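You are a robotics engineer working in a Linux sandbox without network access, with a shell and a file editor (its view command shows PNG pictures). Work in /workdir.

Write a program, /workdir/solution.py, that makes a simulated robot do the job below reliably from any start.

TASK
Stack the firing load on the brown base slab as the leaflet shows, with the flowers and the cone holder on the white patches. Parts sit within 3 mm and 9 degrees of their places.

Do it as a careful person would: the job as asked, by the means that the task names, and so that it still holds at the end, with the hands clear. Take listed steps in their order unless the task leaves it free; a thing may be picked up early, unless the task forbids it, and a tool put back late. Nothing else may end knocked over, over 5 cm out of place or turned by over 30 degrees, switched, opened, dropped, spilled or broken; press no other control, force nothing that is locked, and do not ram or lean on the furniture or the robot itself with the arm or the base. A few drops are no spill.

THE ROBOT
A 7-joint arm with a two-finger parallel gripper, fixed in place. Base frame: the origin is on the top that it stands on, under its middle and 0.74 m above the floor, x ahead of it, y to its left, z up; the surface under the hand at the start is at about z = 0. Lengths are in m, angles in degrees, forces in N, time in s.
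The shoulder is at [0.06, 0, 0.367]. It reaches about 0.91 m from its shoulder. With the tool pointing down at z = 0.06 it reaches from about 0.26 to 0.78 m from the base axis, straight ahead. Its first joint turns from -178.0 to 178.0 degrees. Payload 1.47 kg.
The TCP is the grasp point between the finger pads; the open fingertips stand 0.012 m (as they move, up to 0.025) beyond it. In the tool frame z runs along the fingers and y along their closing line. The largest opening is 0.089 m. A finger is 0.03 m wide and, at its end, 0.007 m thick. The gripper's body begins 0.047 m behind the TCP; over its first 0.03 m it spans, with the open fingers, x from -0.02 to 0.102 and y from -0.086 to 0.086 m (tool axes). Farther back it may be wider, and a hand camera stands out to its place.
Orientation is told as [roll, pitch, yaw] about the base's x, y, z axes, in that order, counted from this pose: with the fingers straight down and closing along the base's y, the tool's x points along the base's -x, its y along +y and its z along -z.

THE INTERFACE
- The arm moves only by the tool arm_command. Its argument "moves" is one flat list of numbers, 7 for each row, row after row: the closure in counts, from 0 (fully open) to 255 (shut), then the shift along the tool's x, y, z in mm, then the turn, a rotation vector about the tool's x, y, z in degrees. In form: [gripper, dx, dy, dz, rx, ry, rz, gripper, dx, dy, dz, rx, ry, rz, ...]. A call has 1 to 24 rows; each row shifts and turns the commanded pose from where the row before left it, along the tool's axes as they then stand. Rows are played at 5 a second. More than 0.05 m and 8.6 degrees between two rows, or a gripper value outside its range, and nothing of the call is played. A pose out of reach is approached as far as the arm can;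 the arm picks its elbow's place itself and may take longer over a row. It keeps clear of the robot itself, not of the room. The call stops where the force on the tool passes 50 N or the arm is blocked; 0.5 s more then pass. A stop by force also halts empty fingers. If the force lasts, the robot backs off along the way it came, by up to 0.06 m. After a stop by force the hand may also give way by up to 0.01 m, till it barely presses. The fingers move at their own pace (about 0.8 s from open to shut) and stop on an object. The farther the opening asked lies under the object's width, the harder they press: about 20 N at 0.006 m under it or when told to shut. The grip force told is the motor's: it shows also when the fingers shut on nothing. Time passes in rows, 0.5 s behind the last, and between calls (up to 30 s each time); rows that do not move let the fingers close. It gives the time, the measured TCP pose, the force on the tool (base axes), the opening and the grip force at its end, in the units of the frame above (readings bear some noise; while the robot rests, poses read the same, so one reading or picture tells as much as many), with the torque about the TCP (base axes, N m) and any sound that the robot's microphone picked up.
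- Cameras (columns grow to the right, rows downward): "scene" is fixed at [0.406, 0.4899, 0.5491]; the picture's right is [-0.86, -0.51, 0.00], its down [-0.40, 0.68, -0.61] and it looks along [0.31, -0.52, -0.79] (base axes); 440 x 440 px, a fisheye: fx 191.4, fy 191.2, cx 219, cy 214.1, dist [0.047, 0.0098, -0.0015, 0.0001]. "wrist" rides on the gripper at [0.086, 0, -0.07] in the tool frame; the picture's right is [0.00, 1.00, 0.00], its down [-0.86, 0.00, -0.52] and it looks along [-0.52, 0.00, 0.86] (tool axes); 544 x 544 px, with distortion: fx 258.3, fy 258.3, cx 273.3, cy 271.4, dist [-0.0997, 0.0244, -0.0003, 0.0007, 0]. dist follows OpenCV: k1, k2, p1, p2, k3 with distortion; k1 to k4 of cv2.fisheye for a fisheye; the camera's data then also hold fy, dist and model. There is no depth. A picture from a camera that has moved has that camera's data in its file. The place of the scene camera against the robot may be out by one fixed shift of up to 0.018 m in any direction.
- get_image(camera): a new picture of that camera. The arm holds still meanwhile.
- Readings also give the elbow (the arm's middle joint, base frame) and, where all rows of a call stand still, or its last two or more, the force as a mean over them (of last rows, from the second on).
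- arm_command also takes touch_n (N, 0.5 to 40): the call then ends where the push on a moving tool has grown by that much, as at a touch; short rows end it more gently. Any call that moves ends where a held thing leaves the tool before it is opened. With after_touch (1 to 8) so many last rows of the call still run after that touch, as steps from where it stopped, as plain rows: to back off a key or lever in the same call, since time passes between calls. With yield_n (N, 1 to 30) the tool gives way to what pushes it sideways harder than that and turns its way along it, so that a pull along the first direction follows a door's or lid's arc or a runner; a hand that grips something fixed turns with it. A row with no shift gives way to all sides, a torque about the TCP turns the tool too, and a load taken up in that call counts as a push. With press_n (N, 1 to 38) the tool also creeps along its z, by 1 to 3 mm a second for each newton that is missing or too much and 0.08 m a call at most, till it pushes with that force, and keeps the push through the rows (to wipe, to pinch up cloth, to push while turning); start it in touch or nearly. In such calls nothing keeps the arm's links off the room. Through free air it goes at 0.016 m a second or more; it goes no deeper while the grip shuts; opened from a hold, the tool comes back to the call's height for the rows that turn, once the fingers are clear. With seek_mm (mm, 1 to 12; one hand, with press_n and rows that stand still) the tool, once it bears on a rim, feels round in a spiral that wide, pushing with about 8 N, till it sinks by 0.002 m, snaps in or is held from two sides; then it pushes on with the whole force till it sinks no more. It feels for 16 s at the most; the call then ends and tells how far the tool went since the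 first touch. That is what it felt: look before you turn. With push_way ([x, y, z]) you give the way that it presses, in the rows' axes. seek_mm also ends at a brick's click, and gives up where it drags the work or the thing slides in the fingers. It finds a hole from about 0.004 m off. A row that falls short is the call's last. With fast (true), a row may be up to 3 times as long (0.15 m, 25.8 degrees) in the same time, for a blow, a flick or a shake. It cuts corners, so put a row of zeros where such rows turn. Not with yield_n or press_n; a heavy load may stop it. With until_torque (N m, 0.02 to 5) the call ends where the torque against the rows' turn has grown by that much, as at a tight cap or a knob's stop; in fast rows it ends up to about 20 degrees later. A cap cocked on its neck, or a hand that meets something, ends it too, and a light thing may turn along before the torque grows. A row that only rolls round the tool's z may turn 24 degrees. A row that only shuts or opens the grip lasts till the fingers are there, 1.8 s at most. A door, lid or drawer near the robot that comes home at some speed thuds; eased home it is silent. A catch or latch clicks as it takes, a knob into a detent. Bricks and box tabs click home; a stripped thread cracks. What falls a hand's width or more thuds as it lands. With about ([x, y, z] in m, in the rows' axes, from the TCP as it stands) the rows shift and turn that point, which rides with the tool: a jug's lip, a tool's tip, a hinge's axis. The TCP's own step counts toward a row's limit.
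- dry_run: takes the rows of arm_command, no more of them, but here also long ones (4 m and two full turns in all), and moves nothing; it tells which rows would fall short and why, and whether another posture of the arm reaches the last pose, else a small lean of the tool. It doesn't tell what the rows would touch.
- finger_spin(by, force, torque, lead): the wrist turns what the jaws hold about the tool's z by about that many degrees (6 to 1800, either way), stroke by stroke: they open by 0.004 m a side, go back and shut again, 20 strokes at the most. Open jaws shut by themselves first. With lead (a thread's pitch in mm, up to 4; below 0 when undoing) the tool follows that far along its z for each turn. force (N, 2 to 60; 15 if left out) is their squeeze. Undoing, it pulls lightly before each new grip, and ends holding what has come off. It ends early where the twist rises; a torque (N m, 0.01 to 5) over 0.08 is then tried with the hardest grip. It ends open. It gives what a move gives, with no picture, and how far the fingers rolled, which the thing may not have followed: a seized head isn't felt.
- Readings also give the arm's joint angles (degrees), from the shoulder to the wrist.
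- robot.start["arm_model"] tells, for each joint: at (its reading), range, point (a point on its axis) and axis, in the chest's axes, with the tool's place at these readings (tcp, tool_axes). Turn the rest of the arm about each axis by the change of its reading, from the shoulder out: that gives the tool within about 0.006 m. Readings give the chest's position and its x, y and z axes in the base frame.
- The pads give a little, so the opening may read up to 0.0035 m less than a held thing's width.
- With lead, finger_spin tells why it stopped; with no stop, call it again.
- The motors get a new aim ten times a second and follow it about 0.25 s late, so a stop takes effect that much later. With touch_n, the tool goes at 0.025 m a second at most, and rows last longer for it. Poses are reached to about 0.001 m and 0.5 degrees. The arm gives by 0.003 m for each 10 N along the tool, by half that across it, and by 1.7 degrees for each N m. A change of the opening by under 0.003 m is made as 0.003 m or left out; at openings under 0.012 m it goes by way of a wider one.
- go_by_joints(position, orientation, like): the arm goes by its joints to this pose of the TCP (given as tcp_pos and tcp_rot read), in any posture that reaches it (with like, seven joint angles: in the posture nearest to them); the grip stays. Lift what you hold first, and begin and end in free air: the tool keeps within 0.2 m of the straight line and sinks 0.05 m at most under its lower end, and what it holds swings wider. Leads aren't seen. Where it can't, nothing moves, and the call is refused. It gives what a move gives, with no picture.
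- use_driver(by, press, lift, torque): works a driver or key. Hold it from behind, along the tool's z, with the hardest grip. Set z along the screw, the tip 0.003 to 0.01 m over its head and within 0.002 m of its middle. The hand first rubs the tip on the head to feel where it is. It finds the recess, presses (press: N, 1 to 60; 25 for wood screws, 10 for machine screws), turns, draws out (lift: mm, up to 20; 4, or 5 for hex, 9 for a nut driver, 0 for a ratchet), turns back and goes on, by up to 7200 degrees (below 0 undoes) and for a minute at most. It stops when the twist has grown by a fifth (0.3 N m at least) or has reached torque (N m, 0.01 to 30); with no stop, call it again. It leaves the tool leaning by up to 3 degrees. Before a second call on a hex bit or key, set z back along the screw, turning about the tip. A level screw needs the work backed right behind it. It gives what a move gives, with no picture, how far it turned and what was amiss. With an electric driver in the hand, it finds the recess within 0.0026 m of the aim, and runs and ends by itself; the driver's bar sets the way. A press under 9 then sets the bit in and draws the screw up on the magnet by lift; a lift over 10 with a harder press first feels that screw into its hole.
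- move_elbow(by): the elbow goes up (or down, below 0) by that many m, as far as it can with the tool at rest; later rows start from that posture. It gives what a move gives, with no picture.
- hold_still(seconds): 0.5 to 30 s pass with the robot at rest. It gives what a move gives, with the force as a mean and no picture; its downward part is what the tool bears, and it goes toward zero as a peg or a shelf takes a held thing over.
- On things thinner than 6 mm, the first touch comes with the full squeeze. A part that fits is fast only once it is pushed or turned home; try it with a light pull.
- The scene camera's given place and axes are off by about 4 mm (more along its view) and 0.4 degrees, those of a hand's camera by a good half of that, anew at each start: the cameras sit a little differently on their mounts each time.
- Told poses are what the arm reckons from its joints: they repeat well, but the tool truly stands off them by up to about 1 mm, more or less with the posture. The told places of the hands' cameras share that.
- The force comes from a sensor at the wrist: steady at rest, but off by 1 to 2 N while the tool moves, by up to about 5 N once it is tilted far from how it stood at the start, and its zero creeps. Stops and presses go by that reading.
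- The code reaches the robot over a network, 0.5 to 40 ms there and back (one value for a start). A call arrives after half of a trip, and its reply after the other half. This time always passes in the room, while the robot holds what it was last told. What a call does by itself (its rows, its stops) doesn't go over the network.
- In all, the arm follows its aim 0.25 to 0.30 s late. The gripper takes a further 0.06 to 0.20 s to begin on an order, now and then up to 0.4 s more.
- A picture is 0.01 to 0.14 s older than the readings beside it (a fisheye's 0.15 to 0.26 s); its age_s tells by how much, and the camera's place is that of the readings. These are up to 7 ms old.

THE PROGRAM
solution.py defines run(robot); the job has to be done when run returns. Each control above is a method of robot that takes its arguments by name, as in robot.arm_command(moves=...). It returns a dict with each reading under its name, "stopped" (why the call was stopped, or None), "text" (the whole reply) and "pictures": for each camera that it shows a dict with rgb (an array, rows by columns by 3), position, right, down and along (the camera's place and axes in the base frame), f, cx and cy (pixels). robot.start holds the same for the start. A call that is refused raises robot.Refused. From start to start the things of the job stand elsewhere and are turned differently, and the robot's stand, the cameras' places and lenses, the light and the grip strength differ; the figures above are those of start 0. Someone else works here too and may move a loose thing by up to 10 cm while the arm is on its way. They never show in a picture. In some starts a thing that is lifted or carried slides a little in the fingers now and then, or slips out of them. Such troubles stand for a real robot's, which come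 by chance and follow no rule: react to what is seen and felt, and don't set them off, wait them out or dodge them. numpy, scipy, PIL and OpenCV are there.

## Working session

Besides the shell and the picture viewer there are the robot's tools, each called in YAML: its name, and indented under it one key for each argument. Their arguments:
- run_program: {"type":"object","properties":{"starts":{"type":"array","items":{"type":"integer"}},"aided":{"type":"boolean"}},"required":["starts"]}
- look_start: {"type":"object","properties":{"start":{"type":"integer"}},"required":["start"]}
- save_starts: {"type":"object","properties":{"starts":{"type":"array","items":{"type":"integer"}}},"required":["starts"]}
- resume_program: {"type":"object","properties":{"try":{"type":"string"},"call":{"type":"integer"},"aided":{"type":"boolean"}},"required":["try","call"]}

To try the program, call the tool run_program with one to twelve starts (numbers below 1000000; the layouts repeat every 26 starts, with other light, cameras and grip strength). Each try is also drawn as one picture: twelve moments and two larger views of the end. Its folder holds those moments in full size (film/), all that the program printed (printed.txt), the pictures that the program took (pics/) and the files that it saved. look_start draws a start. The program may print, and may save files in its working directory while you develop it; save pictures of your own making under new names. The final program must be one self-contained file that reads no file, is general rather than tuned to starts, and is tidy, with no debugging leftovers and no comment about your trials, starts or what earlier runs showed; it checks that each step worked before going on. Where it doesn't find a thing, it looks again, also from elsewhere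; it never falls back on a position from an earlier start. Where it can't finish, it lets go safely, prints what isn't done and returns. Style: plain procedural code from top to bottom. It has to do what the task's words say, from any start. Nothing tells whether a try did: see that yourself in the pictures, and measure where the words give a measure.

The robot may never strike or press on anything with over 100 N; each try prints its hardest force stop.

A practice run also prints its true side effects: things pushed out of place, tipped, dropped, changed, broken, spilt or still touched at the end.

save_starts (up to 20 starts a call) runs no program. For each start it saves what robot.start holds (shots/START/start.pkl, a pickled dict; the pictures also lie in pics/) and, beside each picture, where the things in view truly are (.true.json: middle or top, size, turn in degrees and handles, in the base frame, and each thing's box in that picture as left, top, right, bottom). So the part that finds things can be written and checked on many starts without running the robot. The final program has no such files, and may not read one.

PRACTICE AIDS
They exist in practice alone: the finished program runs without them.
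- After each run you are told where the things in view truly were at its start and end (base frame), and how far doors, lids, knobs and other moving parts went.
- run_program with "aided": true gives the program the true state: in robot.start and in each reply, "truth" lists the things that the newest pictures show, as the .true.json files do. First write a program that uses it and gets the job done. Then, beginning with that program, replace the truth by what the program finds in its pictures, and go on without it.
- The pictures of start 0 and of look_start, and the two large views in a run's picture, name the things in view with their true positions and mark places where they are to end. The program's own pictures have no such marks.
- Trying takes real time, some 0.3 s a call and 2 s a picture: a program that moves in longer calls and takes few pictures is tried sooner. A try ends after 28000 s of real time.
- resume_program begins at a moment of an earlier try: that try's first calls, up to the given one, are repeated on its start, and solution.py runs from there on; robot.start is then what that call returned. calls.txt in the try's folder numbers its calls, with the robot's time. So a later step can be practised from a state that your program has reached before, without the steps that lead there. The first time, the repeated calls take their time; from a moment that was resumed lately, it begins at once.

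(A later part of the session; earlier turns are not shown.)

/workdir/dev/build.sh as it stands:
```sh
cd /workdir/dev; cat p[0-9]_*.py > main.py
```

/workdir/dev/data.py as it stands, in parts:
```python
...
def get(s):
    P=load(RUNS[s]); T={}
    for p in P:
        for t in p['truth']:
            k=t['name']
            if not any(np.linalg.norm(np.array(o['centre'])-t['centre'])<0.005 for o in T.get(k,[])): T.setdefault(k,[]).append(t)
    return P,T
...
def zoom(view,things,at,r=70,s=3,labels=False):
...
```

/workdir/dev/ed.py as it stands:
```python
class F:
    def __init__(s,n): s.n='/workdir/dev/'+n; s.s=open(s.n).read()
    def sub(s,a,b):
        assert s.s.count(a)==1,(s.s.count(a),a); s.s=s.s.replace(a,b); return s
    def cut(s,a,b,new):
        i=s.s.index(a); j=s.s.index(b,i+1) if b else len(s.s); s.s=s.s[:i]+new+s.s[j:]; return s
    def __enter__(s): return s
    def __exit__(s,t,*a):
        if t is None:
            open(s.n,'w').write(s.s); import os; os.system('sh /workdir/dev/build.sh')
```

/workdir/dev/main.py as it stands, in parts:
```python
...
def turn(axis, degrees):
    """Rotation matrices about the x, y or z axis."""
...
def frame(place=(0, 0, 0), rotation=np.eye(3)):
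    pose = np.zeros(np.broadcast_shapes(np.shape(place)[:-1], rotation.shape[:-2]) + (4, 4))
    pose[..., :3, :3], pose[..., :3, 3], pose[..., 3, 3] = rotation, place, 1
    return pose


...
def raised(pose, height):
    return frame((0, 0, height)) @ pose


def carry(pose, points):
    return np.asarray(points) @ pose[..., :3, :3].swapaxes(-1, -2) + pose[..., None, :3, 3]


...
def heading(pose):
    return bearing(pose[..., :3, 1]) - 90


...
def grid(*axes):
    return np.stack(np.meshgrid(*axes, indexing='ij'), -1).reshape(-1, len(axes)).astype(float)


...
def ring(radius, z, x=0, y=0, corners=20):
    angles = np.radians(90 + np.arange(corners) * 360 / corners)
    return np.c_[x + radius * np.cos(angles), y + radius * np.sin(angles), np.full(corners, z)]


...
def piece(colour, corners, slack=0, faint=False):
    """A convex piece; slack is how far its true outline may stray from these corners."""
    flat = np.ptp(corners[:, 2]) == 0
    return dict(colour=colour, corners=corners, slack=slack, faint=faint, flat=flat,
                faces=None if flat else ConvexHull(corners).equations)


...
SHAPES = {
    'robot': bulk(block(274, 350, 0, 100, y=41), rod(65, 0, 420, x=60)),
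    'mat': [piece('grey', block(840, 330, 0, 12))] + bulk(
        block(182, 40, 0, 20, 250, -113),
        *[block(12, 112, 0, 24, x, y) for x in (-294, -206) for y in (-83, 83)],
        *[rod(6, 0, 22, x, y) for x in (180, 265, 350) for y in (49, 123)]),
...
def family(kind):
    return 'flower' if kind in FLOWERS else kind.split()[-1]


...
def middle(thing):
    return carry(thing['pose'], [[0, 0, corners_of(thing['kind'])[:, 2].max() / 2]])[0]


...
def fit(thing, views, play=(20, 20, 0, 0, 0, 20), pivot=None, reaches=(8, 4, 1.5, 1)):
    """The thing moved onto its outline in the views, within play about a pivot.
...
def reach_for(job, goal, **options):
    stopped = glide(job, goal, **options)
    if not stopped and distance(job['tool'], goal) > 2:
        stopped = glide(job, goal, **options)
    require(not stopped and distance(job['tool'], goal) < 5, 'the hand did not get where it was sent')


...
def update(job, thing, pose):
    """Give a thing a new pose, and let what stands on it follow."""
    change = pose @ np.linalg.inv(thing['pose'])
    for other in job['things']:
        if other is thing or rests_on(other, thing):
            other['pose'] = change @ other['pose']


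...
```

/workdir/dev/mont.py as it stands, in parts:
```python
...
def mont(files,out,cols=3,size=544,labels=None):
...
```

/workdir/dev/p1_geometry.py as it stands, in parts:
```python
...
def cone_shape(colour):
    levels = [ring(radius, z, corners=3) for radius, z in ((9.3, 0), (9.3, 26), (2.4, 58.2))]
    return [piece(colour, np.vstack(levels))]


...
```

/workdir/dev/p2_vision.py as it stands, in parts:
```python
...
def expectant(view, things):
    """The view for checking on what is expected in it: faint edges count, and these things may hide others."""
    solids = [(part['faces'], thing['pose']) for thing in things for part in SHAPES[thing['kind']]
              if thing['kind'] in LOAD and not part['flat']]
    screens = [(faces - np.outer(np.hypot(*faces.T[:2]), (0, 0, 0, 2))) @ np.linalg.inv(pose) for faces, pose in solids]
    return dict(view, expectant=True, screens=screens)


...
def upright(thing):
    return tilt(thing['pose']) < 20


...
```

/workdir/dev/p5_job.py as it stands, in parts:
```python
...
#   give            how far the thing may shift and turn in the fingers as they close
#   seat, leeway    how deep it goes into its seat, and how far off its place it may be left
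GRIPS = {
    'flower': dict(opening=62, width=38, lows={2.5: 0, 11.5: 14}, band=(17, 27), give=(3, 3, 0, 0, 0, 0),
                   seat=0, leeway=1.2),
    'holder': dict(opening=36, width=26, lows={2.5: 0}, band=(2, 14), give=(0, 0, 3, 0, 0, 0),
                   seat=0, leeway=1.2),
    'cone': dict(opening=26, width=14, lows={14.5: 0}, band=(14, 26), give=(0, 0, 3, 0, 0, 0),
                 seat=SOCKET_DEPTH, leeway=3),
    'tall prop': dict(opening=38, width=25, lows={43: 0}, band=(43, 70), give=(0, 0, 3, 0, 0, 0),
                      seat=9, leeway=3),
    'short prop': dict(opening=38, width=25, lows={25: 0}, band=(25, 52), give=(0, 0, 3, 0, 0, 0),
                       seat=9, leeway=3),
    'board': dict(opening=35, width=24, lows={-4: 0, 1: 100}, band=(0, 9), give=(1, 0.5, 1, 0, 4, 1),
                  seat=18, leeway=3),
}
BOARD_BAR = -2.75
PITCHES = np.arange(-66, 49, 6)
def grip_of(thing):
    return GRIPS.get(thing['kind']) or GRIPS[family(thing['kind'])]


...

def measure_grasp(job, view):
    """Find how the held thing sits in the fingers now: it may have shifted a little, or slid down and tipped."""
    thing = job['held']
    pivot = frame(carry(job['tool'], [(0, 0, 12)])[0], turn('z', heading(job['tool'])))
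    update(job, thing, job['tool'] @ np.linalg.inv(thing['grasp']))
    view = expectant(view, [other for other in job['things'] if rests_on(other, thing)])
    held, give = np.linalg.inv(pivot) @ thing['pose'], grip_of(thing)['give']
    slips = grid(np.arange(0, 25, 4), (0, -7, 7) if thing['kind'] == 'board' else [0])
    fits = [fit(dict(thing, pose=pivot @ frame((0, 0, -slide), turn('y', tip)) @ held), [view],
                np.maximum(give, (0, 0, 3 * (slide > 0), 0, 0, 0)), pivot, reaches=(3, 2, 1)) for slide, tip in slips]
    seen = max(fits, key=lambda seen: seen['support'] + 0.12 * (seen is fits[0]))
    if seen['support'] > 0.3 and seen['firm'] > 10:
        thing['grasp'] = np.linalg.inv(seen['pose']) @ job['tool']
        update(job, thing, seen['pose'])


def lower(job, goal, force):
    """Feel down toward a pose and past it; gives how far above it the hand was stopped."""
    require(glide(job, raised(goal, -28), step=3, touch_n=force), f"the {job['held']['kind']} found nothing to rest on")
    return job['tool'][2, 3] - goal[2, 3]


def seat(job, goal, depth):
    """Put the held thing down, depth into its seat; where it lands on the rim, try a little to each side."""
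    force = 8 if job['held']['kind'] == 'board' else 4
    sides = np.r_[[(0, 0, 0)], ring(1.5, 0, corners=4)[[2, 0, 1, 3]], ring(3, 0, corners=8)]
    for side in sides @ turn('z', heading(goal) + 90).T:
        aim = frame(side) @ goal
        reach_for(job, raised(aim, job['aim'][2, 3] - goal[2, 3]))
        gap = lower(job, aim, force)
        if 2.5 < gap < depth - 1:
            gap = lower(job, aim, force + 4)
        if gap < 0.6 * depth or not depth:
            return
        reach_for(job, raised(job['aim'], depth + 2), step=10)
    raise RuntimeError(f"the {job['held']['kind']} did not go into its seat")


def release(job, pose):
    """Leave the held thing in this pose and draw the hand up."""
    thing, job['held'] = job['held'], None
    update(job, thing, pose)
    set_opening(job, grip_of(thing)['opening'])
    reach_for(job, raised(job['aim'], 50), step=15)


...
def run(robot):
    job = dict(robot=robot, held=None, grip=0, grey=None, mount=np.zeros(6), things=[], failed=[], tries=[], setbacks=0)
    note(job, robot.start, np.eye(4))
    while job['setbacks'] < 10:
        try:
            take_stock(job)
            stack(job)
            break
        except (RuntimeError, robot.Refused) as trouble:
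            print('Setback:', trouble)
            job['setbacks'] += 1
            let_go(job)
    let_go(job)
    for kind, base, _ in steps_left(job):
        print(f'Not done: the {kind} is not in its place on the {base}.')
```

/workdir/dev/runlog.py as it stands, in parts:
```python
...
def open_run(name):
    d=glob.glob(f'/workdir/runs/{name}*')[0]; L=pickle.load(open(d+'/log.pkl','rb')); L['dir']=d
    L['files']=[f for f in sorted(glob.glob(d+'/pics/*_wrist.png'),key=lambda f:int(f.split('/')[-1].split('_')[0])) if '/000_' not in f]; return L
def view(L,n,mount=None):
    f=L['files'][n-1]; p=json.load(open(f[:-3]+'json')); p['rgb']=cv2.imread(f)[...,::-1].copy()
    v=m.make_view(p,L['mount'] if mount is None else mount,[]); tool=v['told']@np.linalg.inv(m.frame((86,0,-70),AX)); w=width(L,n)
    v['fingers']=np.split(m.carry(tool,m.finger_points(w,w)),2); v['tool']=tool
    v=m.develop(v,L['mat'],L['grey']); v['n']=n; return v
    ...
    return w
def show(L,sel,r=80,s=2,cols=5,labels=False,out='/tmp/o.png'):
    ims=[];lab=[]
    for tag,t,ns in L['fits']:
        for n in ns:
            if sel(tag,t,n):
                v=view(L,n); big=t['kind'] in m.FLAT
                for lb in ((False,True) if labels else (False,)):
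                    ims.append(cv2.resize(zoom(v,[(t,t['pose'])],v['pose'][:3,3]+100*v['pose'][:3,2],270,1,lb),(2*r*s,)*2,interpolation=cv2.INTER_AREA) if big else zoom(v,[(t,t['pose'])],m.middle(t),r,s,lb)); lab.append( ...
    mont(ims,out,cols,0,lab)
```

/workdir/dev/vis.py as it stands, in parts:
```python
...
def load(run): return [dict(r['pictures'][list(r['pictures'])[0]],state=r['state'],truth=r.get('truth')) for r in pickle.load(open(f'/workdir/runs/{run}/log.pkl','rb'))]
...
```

```bash
cd /workdir/dev; cat > t_hand4.py <<'E'
from runlog import *
import os
cen=lambda t: m.middle(t) if 'cone' not in t['kind'] else m.carry(t['pose'],[(0,2.33,29.1)])[0]
rows={}
for a in sys.argv[1:]:
  for d in sorted(glob.glob(f'/workdir/runs/{a}*')):
    L=pickle.load(open(d+'/log.pkl','rb'))
    for tag,t,ns in L['fits']:
        if tag!='hand' or not L['truth'][ns[0]]: continue
        tr=min(L['truth'][ns[0]],key=lambda o:np.linalg.norm(np.array(o['centre'])*1000-cen(t))); e=cen(t)-np.array(tr['centre'])*1000
        if np.linalg.norm(e)>30: continue
        rows.setdefault(m.family(t['kind']),[]).append((os.path.basename(d),ns[0],t['support'],e,tr['tilt']))
for k,r in rows.items():
    E=np.array([x[3] for x in r]); print(k,len(r),'z mean %.1f sd %.1f'%(np.median(E[:,2]),E[:,2].std()),'support pct',np.percentile([x[2] for x in r],[5,25,50]).round(2))
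    print('   ',[(x[0][:3]+x[0][9:],x[1],round(float(x[2]),2),x[3].round(1).tolist(),x[4]) for x in r if abs(x[3][2]-np.median(E[:,2]))>3.2 or x[2]<0.35 or np.hypot(*x[3][:2])>3])
E
python t_hand4.py 019 020 023 027; python - <<'E'
import sys; sys.path.insert(0,'/workdir/dev')
from runlog import *
L=open_run('027_start23'); show(L,lambda tag,t,n: tag=='hand' and 'cone' in t['kind'],r=110,s=2,cols=4,labels=True)
E
```

```text
flower 84 z mean 0.0 sd 1.9 support pct [0.8  0.87 0.92]
    [('01925', 81, 0.85, [-3.4, -0.8, -17.3], 0), ('0230', 18, 0.97, [-1.0, 3.4, -0.8], 2)]
holder 32 z mean -1.0 sd 0.6 support pct [0.13 0.58 0.67]
    [('01925', 34, 0.19, [-0.9, -0.5, -1.2], 0), ('0201', 35, 0.16, [-0.0, 1.0, -1.3], 0), ('0230', 37, 0.13, [0.4, 0.4, -0.0], 0), ('0236', 39, 0.13, [0.2, -0.1, -1.1], 0), ('02719', 37, 0.13, [0.0, 0.2, -1.1], 0), ('02723', 134, 0.15, [0.5, -0.6, 0.5], 0)]
prop 150 z mean -0.2 sd 1.5 support pct [0.49 0.56 0.63]
    [('0201', 49, 0.35, [-0.3, 1.4, 0.3], 0), ('0235', 78, 0.49, [0.6, 0.1, -12.8], 0), ('02710', 89, 0.56, [-0.1, -0.5, -12.3], 0)]
cone 67 z mean 1.2 sd 2.0 support pct [0.33 0.59 0.65]
    [('0201', 28, 0.5, [-0.2, 1.0, -3.4], 0), ('0204', 39, 0.58, [-3.4, -1.9, 0.2], 1), ('02317', 26, 0.35, [-0.2, -0.2, -4.4], 2), ('0235', 32, 0.06, [0.7, 0.7, -1.4], 0), ('02721', 29, 0.06, [-0.3, 0.2, 0.4], 2), ('02723', 26, 0.32, [1.9, 1.3, -11.0], 1), ('02723', 123, 0.59, [-1.7, -6.0, -3.4], 2), ('02723', 129, 0.31, [0.5, -0.0, 0.9], 0)]
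board 44 z mean -0.2 sd 0.4 support pct [0.94 0.98 0.99]
    []
```

```bash
cd /workdir/dev; cat > t_hand5.py <<'E'
from runlog import *
cen=lambda t: m.middle(t) if 'cone' not in t['kind'] else m.carry(t['pose'],[(0,2.33,29.1)])[0]
ims=[];lab=[]
for run,n in (('023_start5',78),('027_start10',89),('027_start23',26),('019_start25',81),('023_start17',26),('027_start21',29)):
    L=open_run(run); t=[t for tag,t,ns in L['fits'] if tag=='hand' and ns[0]==n][0]; v=view(L,n)
    tr=min(L['truth'][n],key=lambda o:np.linalg.norm(np.array(o['centre'])*1000-cen(t))); p=m.raised(t['pose'],tr['centre'][2]*1000-cen(t)[2])
    for pose in (t['pose'],p):
        f=m.fit(dict(t,pose=pose),[m.expectant(v,[])],(0,0,3,0,0,0),reaches=(3,2,1))
        ims.append(zoom(v,[(t,f['pose'])],m.middle(dict(t,pose=p)),100,2,False)[:,70:330]); lab.append(f"{n} {f['support']:.2f}/{f['in_sight']:.0f} {f['pose'][2,3]-p[2,3]:.1f}")
    ims.append(zoom(v,[],m.middle(dict(t,pose=p)),100,2,True)[:,70:330]); lab.append('')
cv2.imwrite('/tmp/o.png',np.vstack([np.hstack([cv2.putText(np.ascontiguousarray(i),l,(3,15),0,0.55,(0,255,255),2) for i,l in zip(ims[k:k+6],lab[k:k+6])]) for k in (0,6,12)]))
E
python t_hand5.py
```

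```text
(no output)
```

View /tmp/o.png

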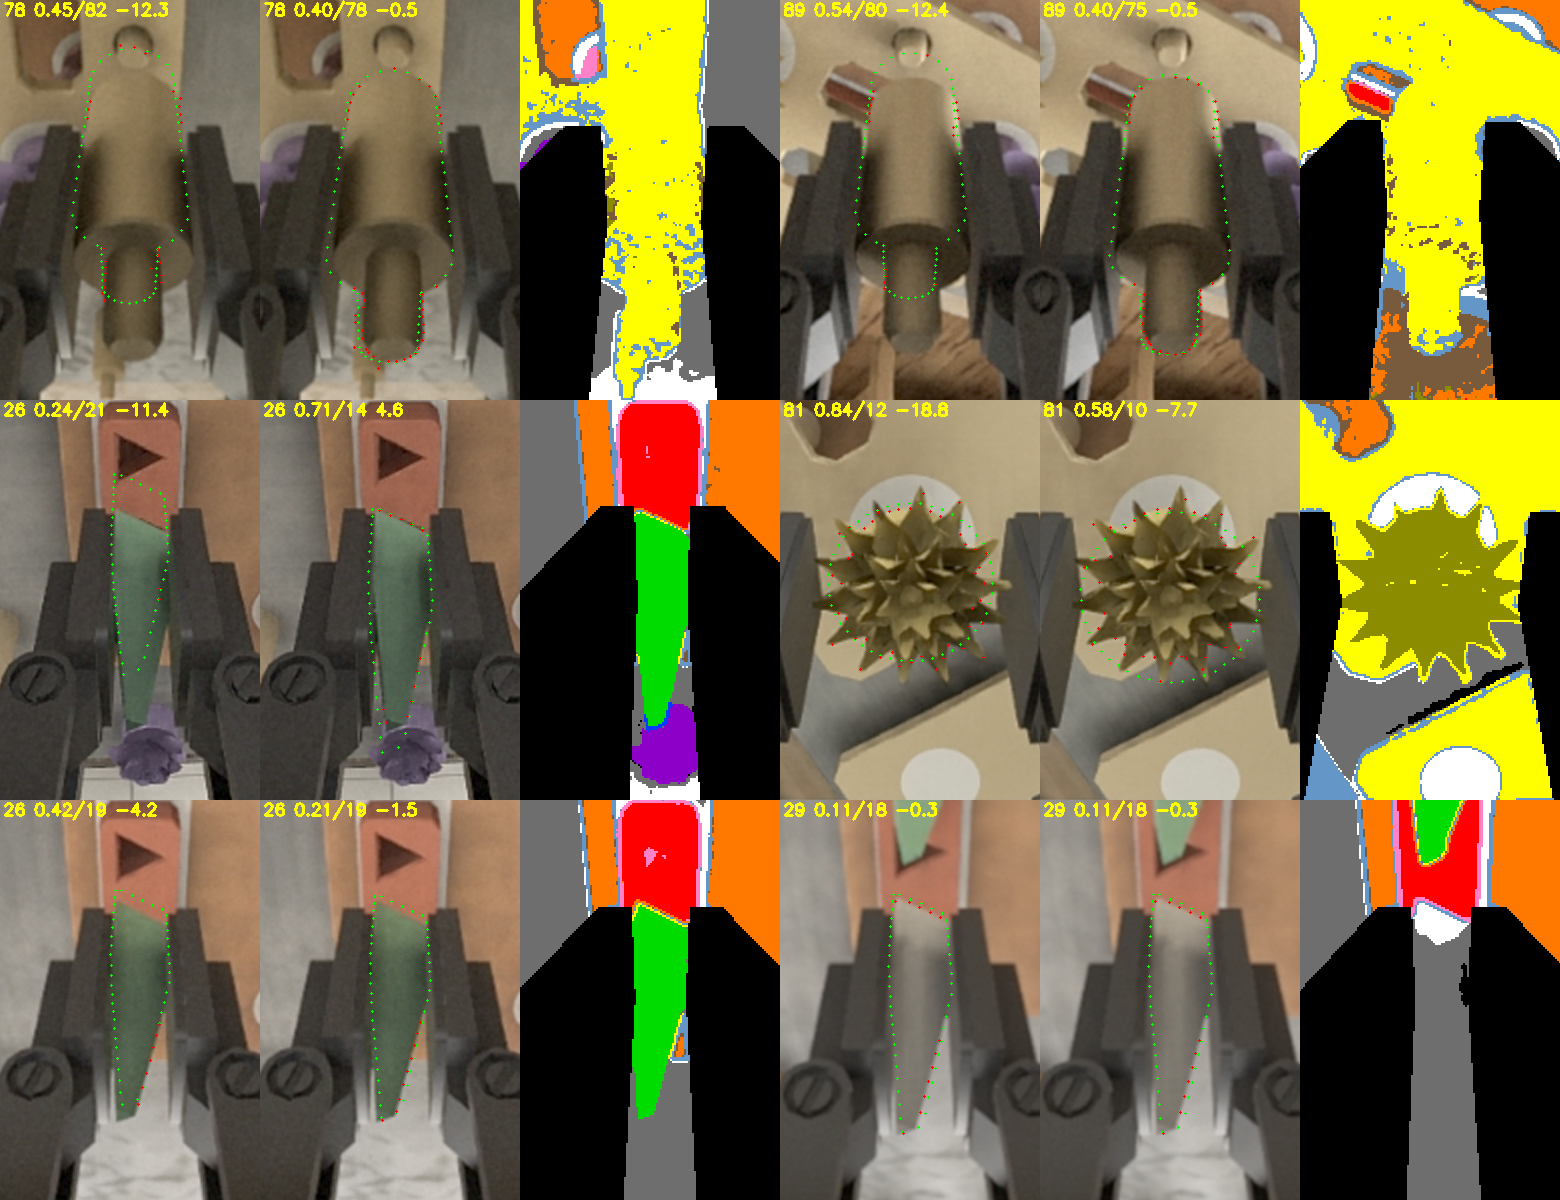

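```bash
cd /workdir/dev; cat > t_cone.py <<'E'
from runlog import *
import os
np.set_printoptions(precision=2,suppress=True)
cen=lambda t: m.carry(t['pose'],[(0,2.33,29.1)])[0]
rows=[]
for a in sys.argv[1:]:
  for d in sorted(glob.glob(f'/workdir/runs/{a}*')):
    L=open_run(os.path.basename(d)); F=L['fits']
    def err(t,n):
        tr=min(L['truth'][n],key=lambda o:np.linalg.norm(np.array(o['centre'])*1000-cen(t)))
        p=json.load(open(L['files'][n-1][:-3]+'json')); x=np.array(p['right']); R=np.array([np.cross((0,0,1),x)*1,x,(0,0,1)])
        R[0]*=np.sign(R[0]@np.array(p['down']))*-1   # toward the camera's side
        return R@(np.array(tr['centre'])*1000-cen(t)),tr['tilt'],R@t['pose'][:3,0]
    for i,(tag,t,ns) in enumerate(F):
        if tag=='hand' and 'cone' in t['kind'] and F[i-1][1]['kind']==t['kind'] and m.upright(t):
            a1,_,w=err(F[i-1][1],F[i-1][2][0]); b1,tl,_=err(t,ns[0]); rows.append([*a1[:2],*b1,tl,np.sign(w[0])])
R=np.array(rows); R=R[abs(R[:,:4]).max(1)<5]
for s in (-1,1): print(s,(R[:,6]==s).sum(),'pick xy, hand xyz, tilt: mean',R[R[:,6]==s,:6].mean(0),'sd',R[R[:,6]==s,:6].std(0))
print(np.sort(R[:,2]).round(1)); print(np.bincount(R[:,5].astype(int)))
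E
python t_cone.py 018 019 020 023 027
```

```text
-1 66 pick xy, hand xyz, tilt: mean [-0.5   0.09 -0.65  0.08 -0.76  0.32] sd [0.55 0.65 0.62 0.68 1.89 0.61]
1 12 pick xy, hand xyz, tilt: mean [-0.21  0.29 -0.11  0.15 -0.08  0.42] sd [0.63 0.33 1.2  0.47 1.61 0.64]
[-2.3 -1.9 -1.8 -1.8 -1.7 -1.6 -1.5 -1.4 -1.3 -1.2 -1.2 -1.2 -1.2 -1.1 -1.1 -1.1 -1.1 -1.  -1.  -1.  -1.  -1.  -1.  -1.  -1.  -1.  -0.9 -0.9 -0.9 -0.8 -0.8 -0.8 -0.8 -0.8 -0.7 -0.7 -0.7 -0.7 -0.7
 -0.7 -0.6 -0.6 -0.6 -0.5 -0.5 -0.5 -0.5 -0.5 -0.5 -0.4 -0.4 -0.4 -0.3 -0.3 -0.3 -0.3 -0.3 -0.2 -0.2 -0.1 -0.1 -0.  -0.   0.1  0.2  0.2  0.2  0.3  0.4  0.4  0.4  0.4  0.4  0.5  0.5  0.7  1.1  2.9]
[58 14  6]
```

```bash
cd /workdir/dev; cat > t_cone2.py <<'E'
from runlog import *
import os
np.set_printoptions(precision=2,suppress=True)
cen=lambda t: m.carry(t['pose'],[(0,2.33,29.1)])[0] if 'cone' in t['kind'] else m.middle(t)
C=[]
for a in ('018','019','020','023','027'):
  for d in sorted(glob.glob(f'/workdir/runs/{a}*')):
    L=open_run(os.path.basename(d)); F=L['fits']
    for i,(tag,t,ns) in enumerate(F):
        if tag=='hand' and m.family(t['kind']) in ('cone','prop','holder','flower') and m.upright(t) and L['truth'][ns[0]]:
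            tr=min(L['truth'][ns[0]],key=lambda o:np.linalg.norm(np.array(o['centre'])*1000-cen(t))); e=np.array(tr['centre'])*1000
            if np.linalg.norm(e-cen(t))>25: continue
            v=view(L,ns[0]); v.pop('rgb'); v['contrast']=v['contrast'].astype(np.float16)
            C.append(dict(name=os.path.basename(d),n=ns[0],thing=t,true=e,tilt=tr['tilt'],view=v))
pickle.dump(C,open('/tmp/hand.pkl','wb')); print(len(C))
E
python t_cone2.py; cat > t_cone3.py <<'E'
from runlog import *
np.set_printoptions(precision=2,suppress=True)
cen=lambda t: m.carry(t['pose'],[(0,2.33,29.1)])[0] if 'cone' in t['kind'] else m.middle(t)
C=[c for c in pickle.load(open('/tmp/hand.pkl','rb')) if 'cone' in c['thing']['kind']]
for play,reaches in (((0,0,0.01,0,0,0),(1,)),((1.5,0,0,0,0,0),(3,2,1)),((1.5,0,0,0,0,0),(5,3,2,1)),((1.5,0,1,0,0,0),(5,3,2,1)),((1.5,0,0.5,0,1.5,0),(5,3,2,1))):
    rows=[]
    for c in C:
        v=dict(c['view'],contrast=c['view']['contrast'].astype(np.float32)); t=c['thing']; tool=v['tool']
        t=dict(t,pose=m.raised(t['pose'],c['true'][2]-cen(t)[2])); pivot=m.frame(m.carry(tool,[(0,0,12)])[0],m.turn('z',m.heading(tool)))
        f=m.fit(t,[m.expectant(v,[])],play,pivot,reaches=reaches)
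        rows.append([*((c['true']-cen(f))@pivot[:3,:3]),f['support']])
    R=np.array(rows); R=R[abs(R[:,1])<4]; print(play,reaches,'mean',R.mean(0),'sd',R.std(0),'worst',np.sort(abs(R[:,0]))[-4:],'support low',np.sort(R[:,3])[:5])
E
python t_cone3.py
```

```text
392
(0, 0, 0.01, 0, 0, 0) (1,) mean [ 0.49  0.05 -0.    0.4 ] sd [1.   0.76 0.   0.26] worst [1.86 2.34 2.92 5.23] support low [0. 0. 0. 0. 0.]
(1.5, 0, 0, 0, 0, 0) (3, 2, 1) mean [-0.68  0.05  0.    0.66] sd [0.72 0.76 0.   0.2 ] worst [1.98 2.04 2.6  2.62] support low [0.05 0.24 0.25 0.26 0.26]
(1.5, 0, 0, 0, 0, 0) (5, 3, 2, 1) mean [-0.71  0.05  0.    0.66] sd [0.71 0.76 0.   0.19] worst [1.98 2.04 2.6  2.66] support low [0.24 0.25 0.26 0.26 0.26]
(1.5, 0, 1, 0, 0, 0) (5, 3, 2, 1) mean [-0.89  0.05  0.27  0.72] sd [0.81 0.76 0.79 0.19] worst [2.08 2.19 2.5  2.94] support low [0.24 0.26 0.26 0.28 0.4 ]
(1.5, 0, 0.5, 0, 1.5, 0) (5, 3, 2, 1) mean [-0.36  0.05  0.01  0.74] sd [0.79 0.76 0.18 0.19] worst [1.64 1.66 1.7  2.89] support low [0.24 0.35 0.37 0.39 0.39]
```

```bash
cd /workdir/dev; cat > t_cone4.py <<'E'
from runlog import *
import os
np.set_printoptions(precision=2,suppress=True)
cen=lambda t: m.carry(t['pose'],[(0,2.33,29.1)])[0]
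if not os.path.exists('/tmp/conepick.pkl'):
  C=[]
  for a in ('018','019','020','023','027'):
    for d in sorted(glob.glob(f'/workdir/runs/{a}*')):
      L=open_run(os.path.basename(d)); F=L['fits']
      for i,(tag,t,ns) in enumerate(F):
        if tag=='hand' and 'cone' in t['kind'] and F[i-1][1]['kind']==t['kind'] and m.upright(t) and F[i-1][1].get('sunk')==8:
            t=F[i-1][1]; n=F[i-1][2][0]; tr=min(L['truth'][n],key=lambda o:np.linalg.norm(np.array(o['centre'])*1000-cen(t)))
            v=view(L,n); v.pop('rgb'); C.append(dict(name=d[-11:],n=n,thing=t,true=np.array(tr['centre'])*1000,view=v))
  pickle.dump(C,open('/tmp/conepick.pkl','wb'))
C=pickle.load(open('/tmp/conepick.pkl','rb'))
H=[c for c in pickle.load(open('/tmp/hand.pkl','rb')) if 'cone' in c['thing']['kind']]
def test(levels,sunk=8):
    for k in ('green','white','blue'): m.SHAPES[k+' cone']=[m.piece(k,np.vstack([m.ring(r,z,corners=3) for r,z in levels]))]
    rows=[]
    for c in C:
        v=c['view']; R=m.turn('z',m.heading(v['tool'])); f=m.fit(dict(c['thing'],sunk=sunk),[m.expectant(v,[])],(4,4,0,0,0,2),reaches=(4,2.5,1.5,1)); rows.append([*((c['true']-cen(f))@R)[:2],f['support']])
    A=np.array(rows); rows=[]
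    for c in H:
        v=dict(c['view'],contrast=c['view']['contrast'].astype(np.float32)); t=c['thing']; tool=v['tool']
        t=dict(t,pose=m.raised(t['pose'],c['true'][2]-cen(t)[2])); pivot=m.frame(m.carry(tool,[(0,0,12)])[0],m.turn('z',m.heading(tool)))
        f=m.fit(t,[m.expectant(v,[])],(1.5,0,0,0,0,0),pivot,reaches=(5,3,2,1)); rows.append([*((c['true']-cen(f))@pivot[:3,:3])[:2],f['support']])
    B=np.array(rows); B=B[abs(B[:,1])<4]
    print(levels,sunk,'pick',A.mean(0),A.std(0)[:2],'hand',B.mean(0),B.std(0)[:1])
test(((9.3,0),(9.3,26),(2.4,58.2)))
test(((9.3,0),(9.3,26),(2.4,58.2)),7)
test(((9.3,0),(9.3,26),(2.4,57.2)))
test(((9.3,1),(9.3,26),(2.4,57.2)))
test(((9.3,1),(9.3,24),(2.4,58.2)))
test(((9.3,1),(9.3,28),(2.4,58.2)))
test(((9,1),(9,26),(2.4,58.2)))
test(((9.3,1),(9.3,26),(1.8,58.2)))
test(((9.3,1),(9.3,26),(3,58.2)))
c=C[5]; ims=[]
for c in C[3:60:8]: ims.append(zoom(dict(c['view'],rgb=view(open_run(c['name'].strip('/')),c['n'])['rgb']),[(c['thing'],c['thing']['pose'])],m.middle(c['thing']),40,4,False))
mont(ims,'/tmp/o.png',4,0,['']*8)
E
python t_cone4.py
```

```text
((9.3, 0), (9.3, 26), (2.4, 58.2)) 8 pick [0.4  0.18 0.9 ] [0.56 0.51] hand [-0.71  0.05  0.66] [0.71]
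((9.3, 0), (9.3, 26), (2.4, 58.2)) 7 pick [0.17 0.19 0.89] [0.54 0.5 ] hand [-0.71  0.05  0.66] [0.71]
((9.3, 0), (9.3, 26), (2.4, 57.2)) 8 pick [0.2  0.17 0.88] [0.58 0.51] hand [-0.78  0.05  0.7 ] [0.72]
((9.3, 1), (9.3, 26), (2.4, 57.2)) 8 pick [0.2  0.17 0.88] [0.58 0.51] hand [-0.08  0.05  0.66] [0.67]
((9.3, 1), (9.3, 24), (2.4, 58.2)) 8 pick [0.19 0.16 0.88] [0.55 0.51] hand [-0.04  0.05  0.66] [0.69]
((9.3, 1), (9.3, 28), (2.4, 58.2)) 8 pick [0.67 0.19 0.9 ] [0.54 0.51] hand [0.02 0.05 0.7 ] [0.71]
((9, 1), (9, 26), (2.4, 58.2)) 8 pick [0.39 0.13 0.87] [0.6  0.51] hand [0.16 0.05 0.67] [0.71]
((9.3, 1), (9.3, 26), (1.8, 58.2)) 8 pick [-0.03  0.18  0.87] [0.63 0.51] hand [-0.05  0.05  0.63] [0.69]
((9.3, 1), (9.3, 26), (3, 58.2)) 8 pick [0.75 0.22 0.9 ] [0.53 0.51] hand [0.04 0.05 0.61] [0.69]
```

View /tmp/o.png

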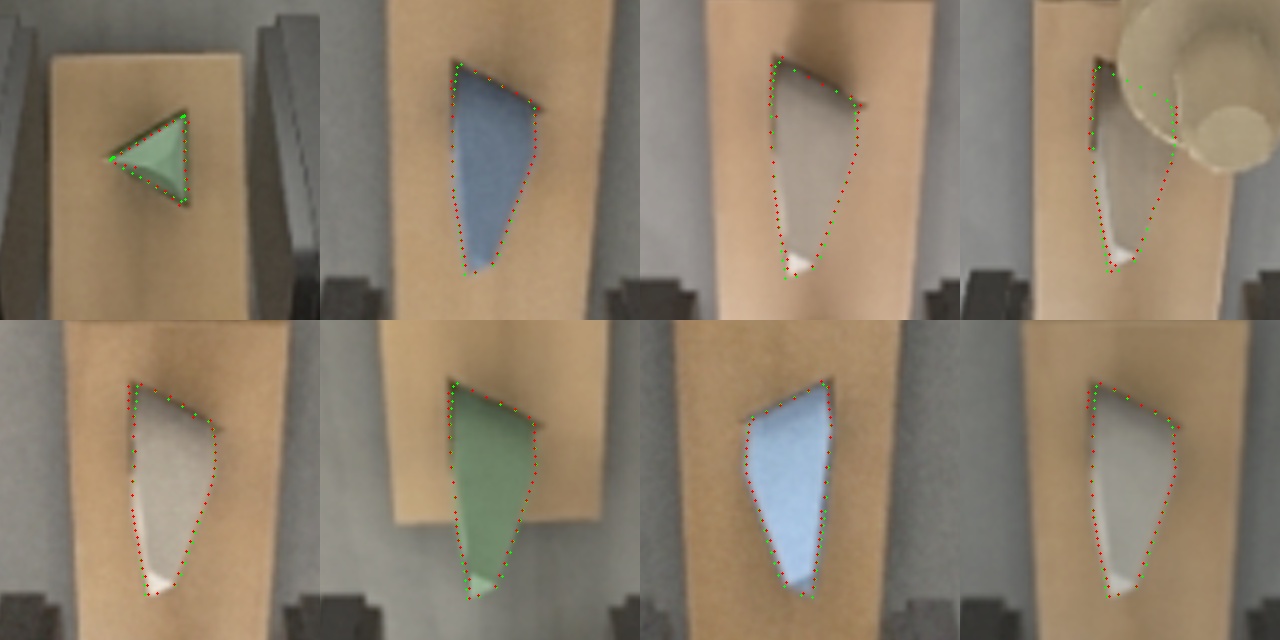

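```bash
cd /workdir/dev; python - <<'E'
from runlog import *
import re
cen=lambda t: m.carry(t['pose'],[(0,2.33,29.1)])[0] if 'cone' in t['kind'] else m.middle(t)
for d in sorted(glob.glob('/workdir/runs/01[6-9]*')+glob.glob('/workdir/runs/02[037]*')):
    L=pickle.load(open(d+'/log.pkl','rb')); rows=[l for l in open(d+'/trace.txt')]
    for i,l in enumerate(rows):
        k=re.match(r'\[\d+ p(\d+) \d+s\]  hand s(\S+) \[(.*)\]',l)
        if not k: continue
        n=int(k[1]); dz=float(k[3].split()[2]); t=[t for tag,t,ns in L['fits'] if tag=='hand' and ns[0]==n][0]
        if not L['truth'][n]: continue
        tr=min(L['truth'][n],key=lambda o:np.linalg.norm(np.array(o['centre'])*1000-cen(t))); e=np.array(tr['centre'])*1000-cen(t)
        if np.linalg.norm(e)<30 and (abs(dz+e[2])>2.8 or tr['tilt']>2 and m.upright(t)): print(d[-11:],n,t['kind'],'measured',dz,'true',round(dz+e[2],1),'tilt',tr['tilt'],[r.split('] ',1)[1].strip()[:9] for r in rows[i:i+4] if 'gap' in r])
E
```

```text
/017_start2 56 tall prop measured -4.2 true -3.7 tilt 0 ['gap -0.2 ']
018_start25 137 short prop measured 0.0 true 12.5 tilt 1 ['gap -3.3 ']
/018_start3 63 peony measured 0.0 true -0.6 tilt 3 ['gap 1.4 [']
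020_start23 60 peony measured 0.0 true -1.4 tilt 11 ['gap 3.5 [']
/020_start4 73 board measured -5.1 true -5.2 tilt 1 ['gap -0.4 ']
/020_start4 85 peony measured 0.0 true -0.1 tilt 4 ['gap 1.3 [']
/023_start0 59 dahlia measured -0.0 true -0.1 tilt 4 ['gap 1.1 [']
/023_start0 65 peony measured -0.0 true 0.2 tilt 3 ['gap 0.7 [']
/023_start5 48 board measured -6.0 true -5.6 tilt 0 ['gap -0.7 ']
/023_start5 92 short prop measured -2.7 true -0.7 tilt 5 ['gap -0.7 ']
027_start23 123 green cone measured 0.7 true 4.1 tilt 2 ['gap 7.7 [', 'gap 7.7 [']
027_start24 67 board measured -3.9 true -4.2 tilt 1 ['gap 0.2 [']
```

```bash
cd /workdir/dev; python - <<'E'
from ed import F
with F('p1_geometry.py') as f:
    f.sub("((9.3, 0), (9.3, 26), (2.4, 58.2))]","((7.3, 0), (9.3, 1), (9.3, 26), (2.1, 58.2))]")
E
sed -i "s/if 'cone' in c\['thing'\]\['kind'\]\]/if sys.argv[1] in c['thing']['kind']]/; s/for play,reaches in .*/for play,reaches in (((0,0,0.01,0,0,0),(1,)),((1.5,0,0,0,0,0),(3,2,1))):/" t_cone3.py; for k in cone prop holder; do echo $k; python t_cone3.py $k; done
```

```text
cone
(0, 0, 0.01, 0, 0, 0) (1,) mean [ 0.49  0.05 -0.    0.51] sd [1.   0.76 0.   0.28] worst [1.86 2.34 2.92 5.23] support low [0.   0.   0.   0.   0.06]
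(1.5, 0, 0, 0, 0, 0) (3, 2, 1) mean [-0.03  0.05  0.    0.67] sd [0.7  0.76 0.   0.24] worst [1.42 1.6  1.91 2.03] support low [0.21 0.26 0.29 0.31 0.31]
prop
(0, 0, 0.01, 0, 0, 0) (1,) mean [0.59 0.02 0.   0.54] sd [0.85 0.49 0.   0.12] worst [2.21 2.4  2.73 5.05] support low [0.18 0.24 0.26 0.27 0.29]
(1.5, 0, 0, 0, 0, 0) (3, 2, 1) mean [0.56 0.02 0.   0.58] sd [1.04 0.49 0.   0.1 ] worst [2.87 3.04 4.01 5.34] support low [0.2  0.33 0.34 0.36 0.36]
holder
(0, 0, 0.01, 0, 0, 0) (1,) mean [-0.03  0.02  0.    0.41] sd [0.71 0.42 0.   0.22] worst [1.18 1.5  1.5  1.9 ] support low [0.06 0.08 0.09 0.1  0.11]
(1.5, 0, 0, 0, 0, 0) (3, 2, 1) mean [0.58 0.02 0.   0.56] sd [0.58 0.42 0.   0.26] worst [1.44 1.62 1.7  2.  ] support low [0.1  0.1  0.12 0.12 0.13]
```

```bash
cd /workdir/dev; python - <<'E'
from ed import F
with F('p5_job.py') as f:
    f.cut("#   give   ","BOARD_BAR","""#   seat, leeway    how deep it goes into its seat, and how far off its place it may be left
#   give            how far it may shift and turn in the fingers, where that has to be measured
GRIPS = {
    'flower': dict(opening=62, width=38, lows={2.5: 0, 11.5: 14}, band=(17, 27), seat=0, leeway=1.2,
                   give=(3, 3, 0, 0, 0, 0)),
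    'holder': dict(opening=36, width=26, lows={2.5: 0}, band=(2, 14), seat=0, leeway=1.2),
    'cone': dict(opening=26, width=14, lows={14.5: 0}, band=(14, 26), seat=SOCKET_DEPTH, leeway=3,
                 give=(1, 0, 0, 0, 0, 0)),
    'tall prop': dict(opening=38, width=25, lows={43: 0}, band=(43, 70), seat=9, leeway=3),
    'short prop': dict(opening=38, width=25, lows={25: 0}, band=(25, 52), seat=9, leeway=3),
    'board': dict(opening=35, width=24, lows={-4: 0, 1: 100}, band=(0, 9), seat=18, leeway=3,
                  give=(1, 0.5, 3, 0, 4, 1)),
}
""")
    f.cut("def measure_grasp","def lower",'''def measure_grasp(job, view):
    """Find how the held thing sits in the fingers now; a board may even have slid down and tipped."""
    thing = job['held']
    update(job, thing, job['tool'] @ np.linalg.inv(thing['grasp']))
    if 'give' not in grip_of(thing):
        return
    pivot = frame(carry(job['tool'], [(0, 0, 12)])[0], turn('z', heading(job['tool'])))
    held = np.linalg.inv(pivot) @ thing['pose']
    slips = grid(np.arange(0, 25, 4), (0, -7, 7)) if thing['kind'] == 'board' else [(0, 0)]
    fits = [fit(dict(thing, pose=pivot @ frame((0, 0, -slide), turn('y', tip)) @ held), [expectant(view, [])],
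                grip_of(thing)['give'], pivot, reaches=(3, 2, 1)) for slide, tip in slips]
    seen = max(fits, key=lambda seen: seen['support'] + 0.12 * (seen is fits[0]))
    if seen['support'] > 0.3 and seen['firm'] > 10:
        thing['grasp'] = np.linalg.inv(seen['pose']) @ job['tool']
        update(job, thing, seen['pose'])


''')
    f.cut("def seat(","def release",'''def seat(job, goal, depth):
    """Put the held thing down, depth into its seat; where it lands high, try a little to each side.

    The second try is on the rim on purpose, since a thing that has slid in the fingers lands high everywhere.
    """
    force, rim = 8 if job['held']['kind'] == 'board' else 4, depth
    sides = np.r_[[(0, 0, 0), (5, 0, 0), (0, 0, 0)], ring(1.5, 0, corners=4)[[2, 0, 1, 3]], ring(3, 0, corners=8)]
    for side in sides @ turn('z', heading(goal) + 90).T:
        aim = frame(side) @ goal
        reach_for(job, raised(aim, job['aim'][2, 3] - goal[2, 3]))
        gap = lower(job, aim, force)
        if rim - depth + 2.5 < gap < rim - 1:
            gap = lower(job, aim, force + 4)
        if gap < rim - 0.4 * depth or not depth:
            return
        rim = max(rim, gap)
        reach_for(job, raised(job['aim'], depth + 2), step=10)
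    raise RuntimeError(f"the {job['held']['kind']} did not go into its seat")


''')
    f.sub("job['setbacks'] < 10","job['setbacks'] < 16")
E
grep -n "rests_on(other, thing)" p5_job.py
```

```text
(no output)
```

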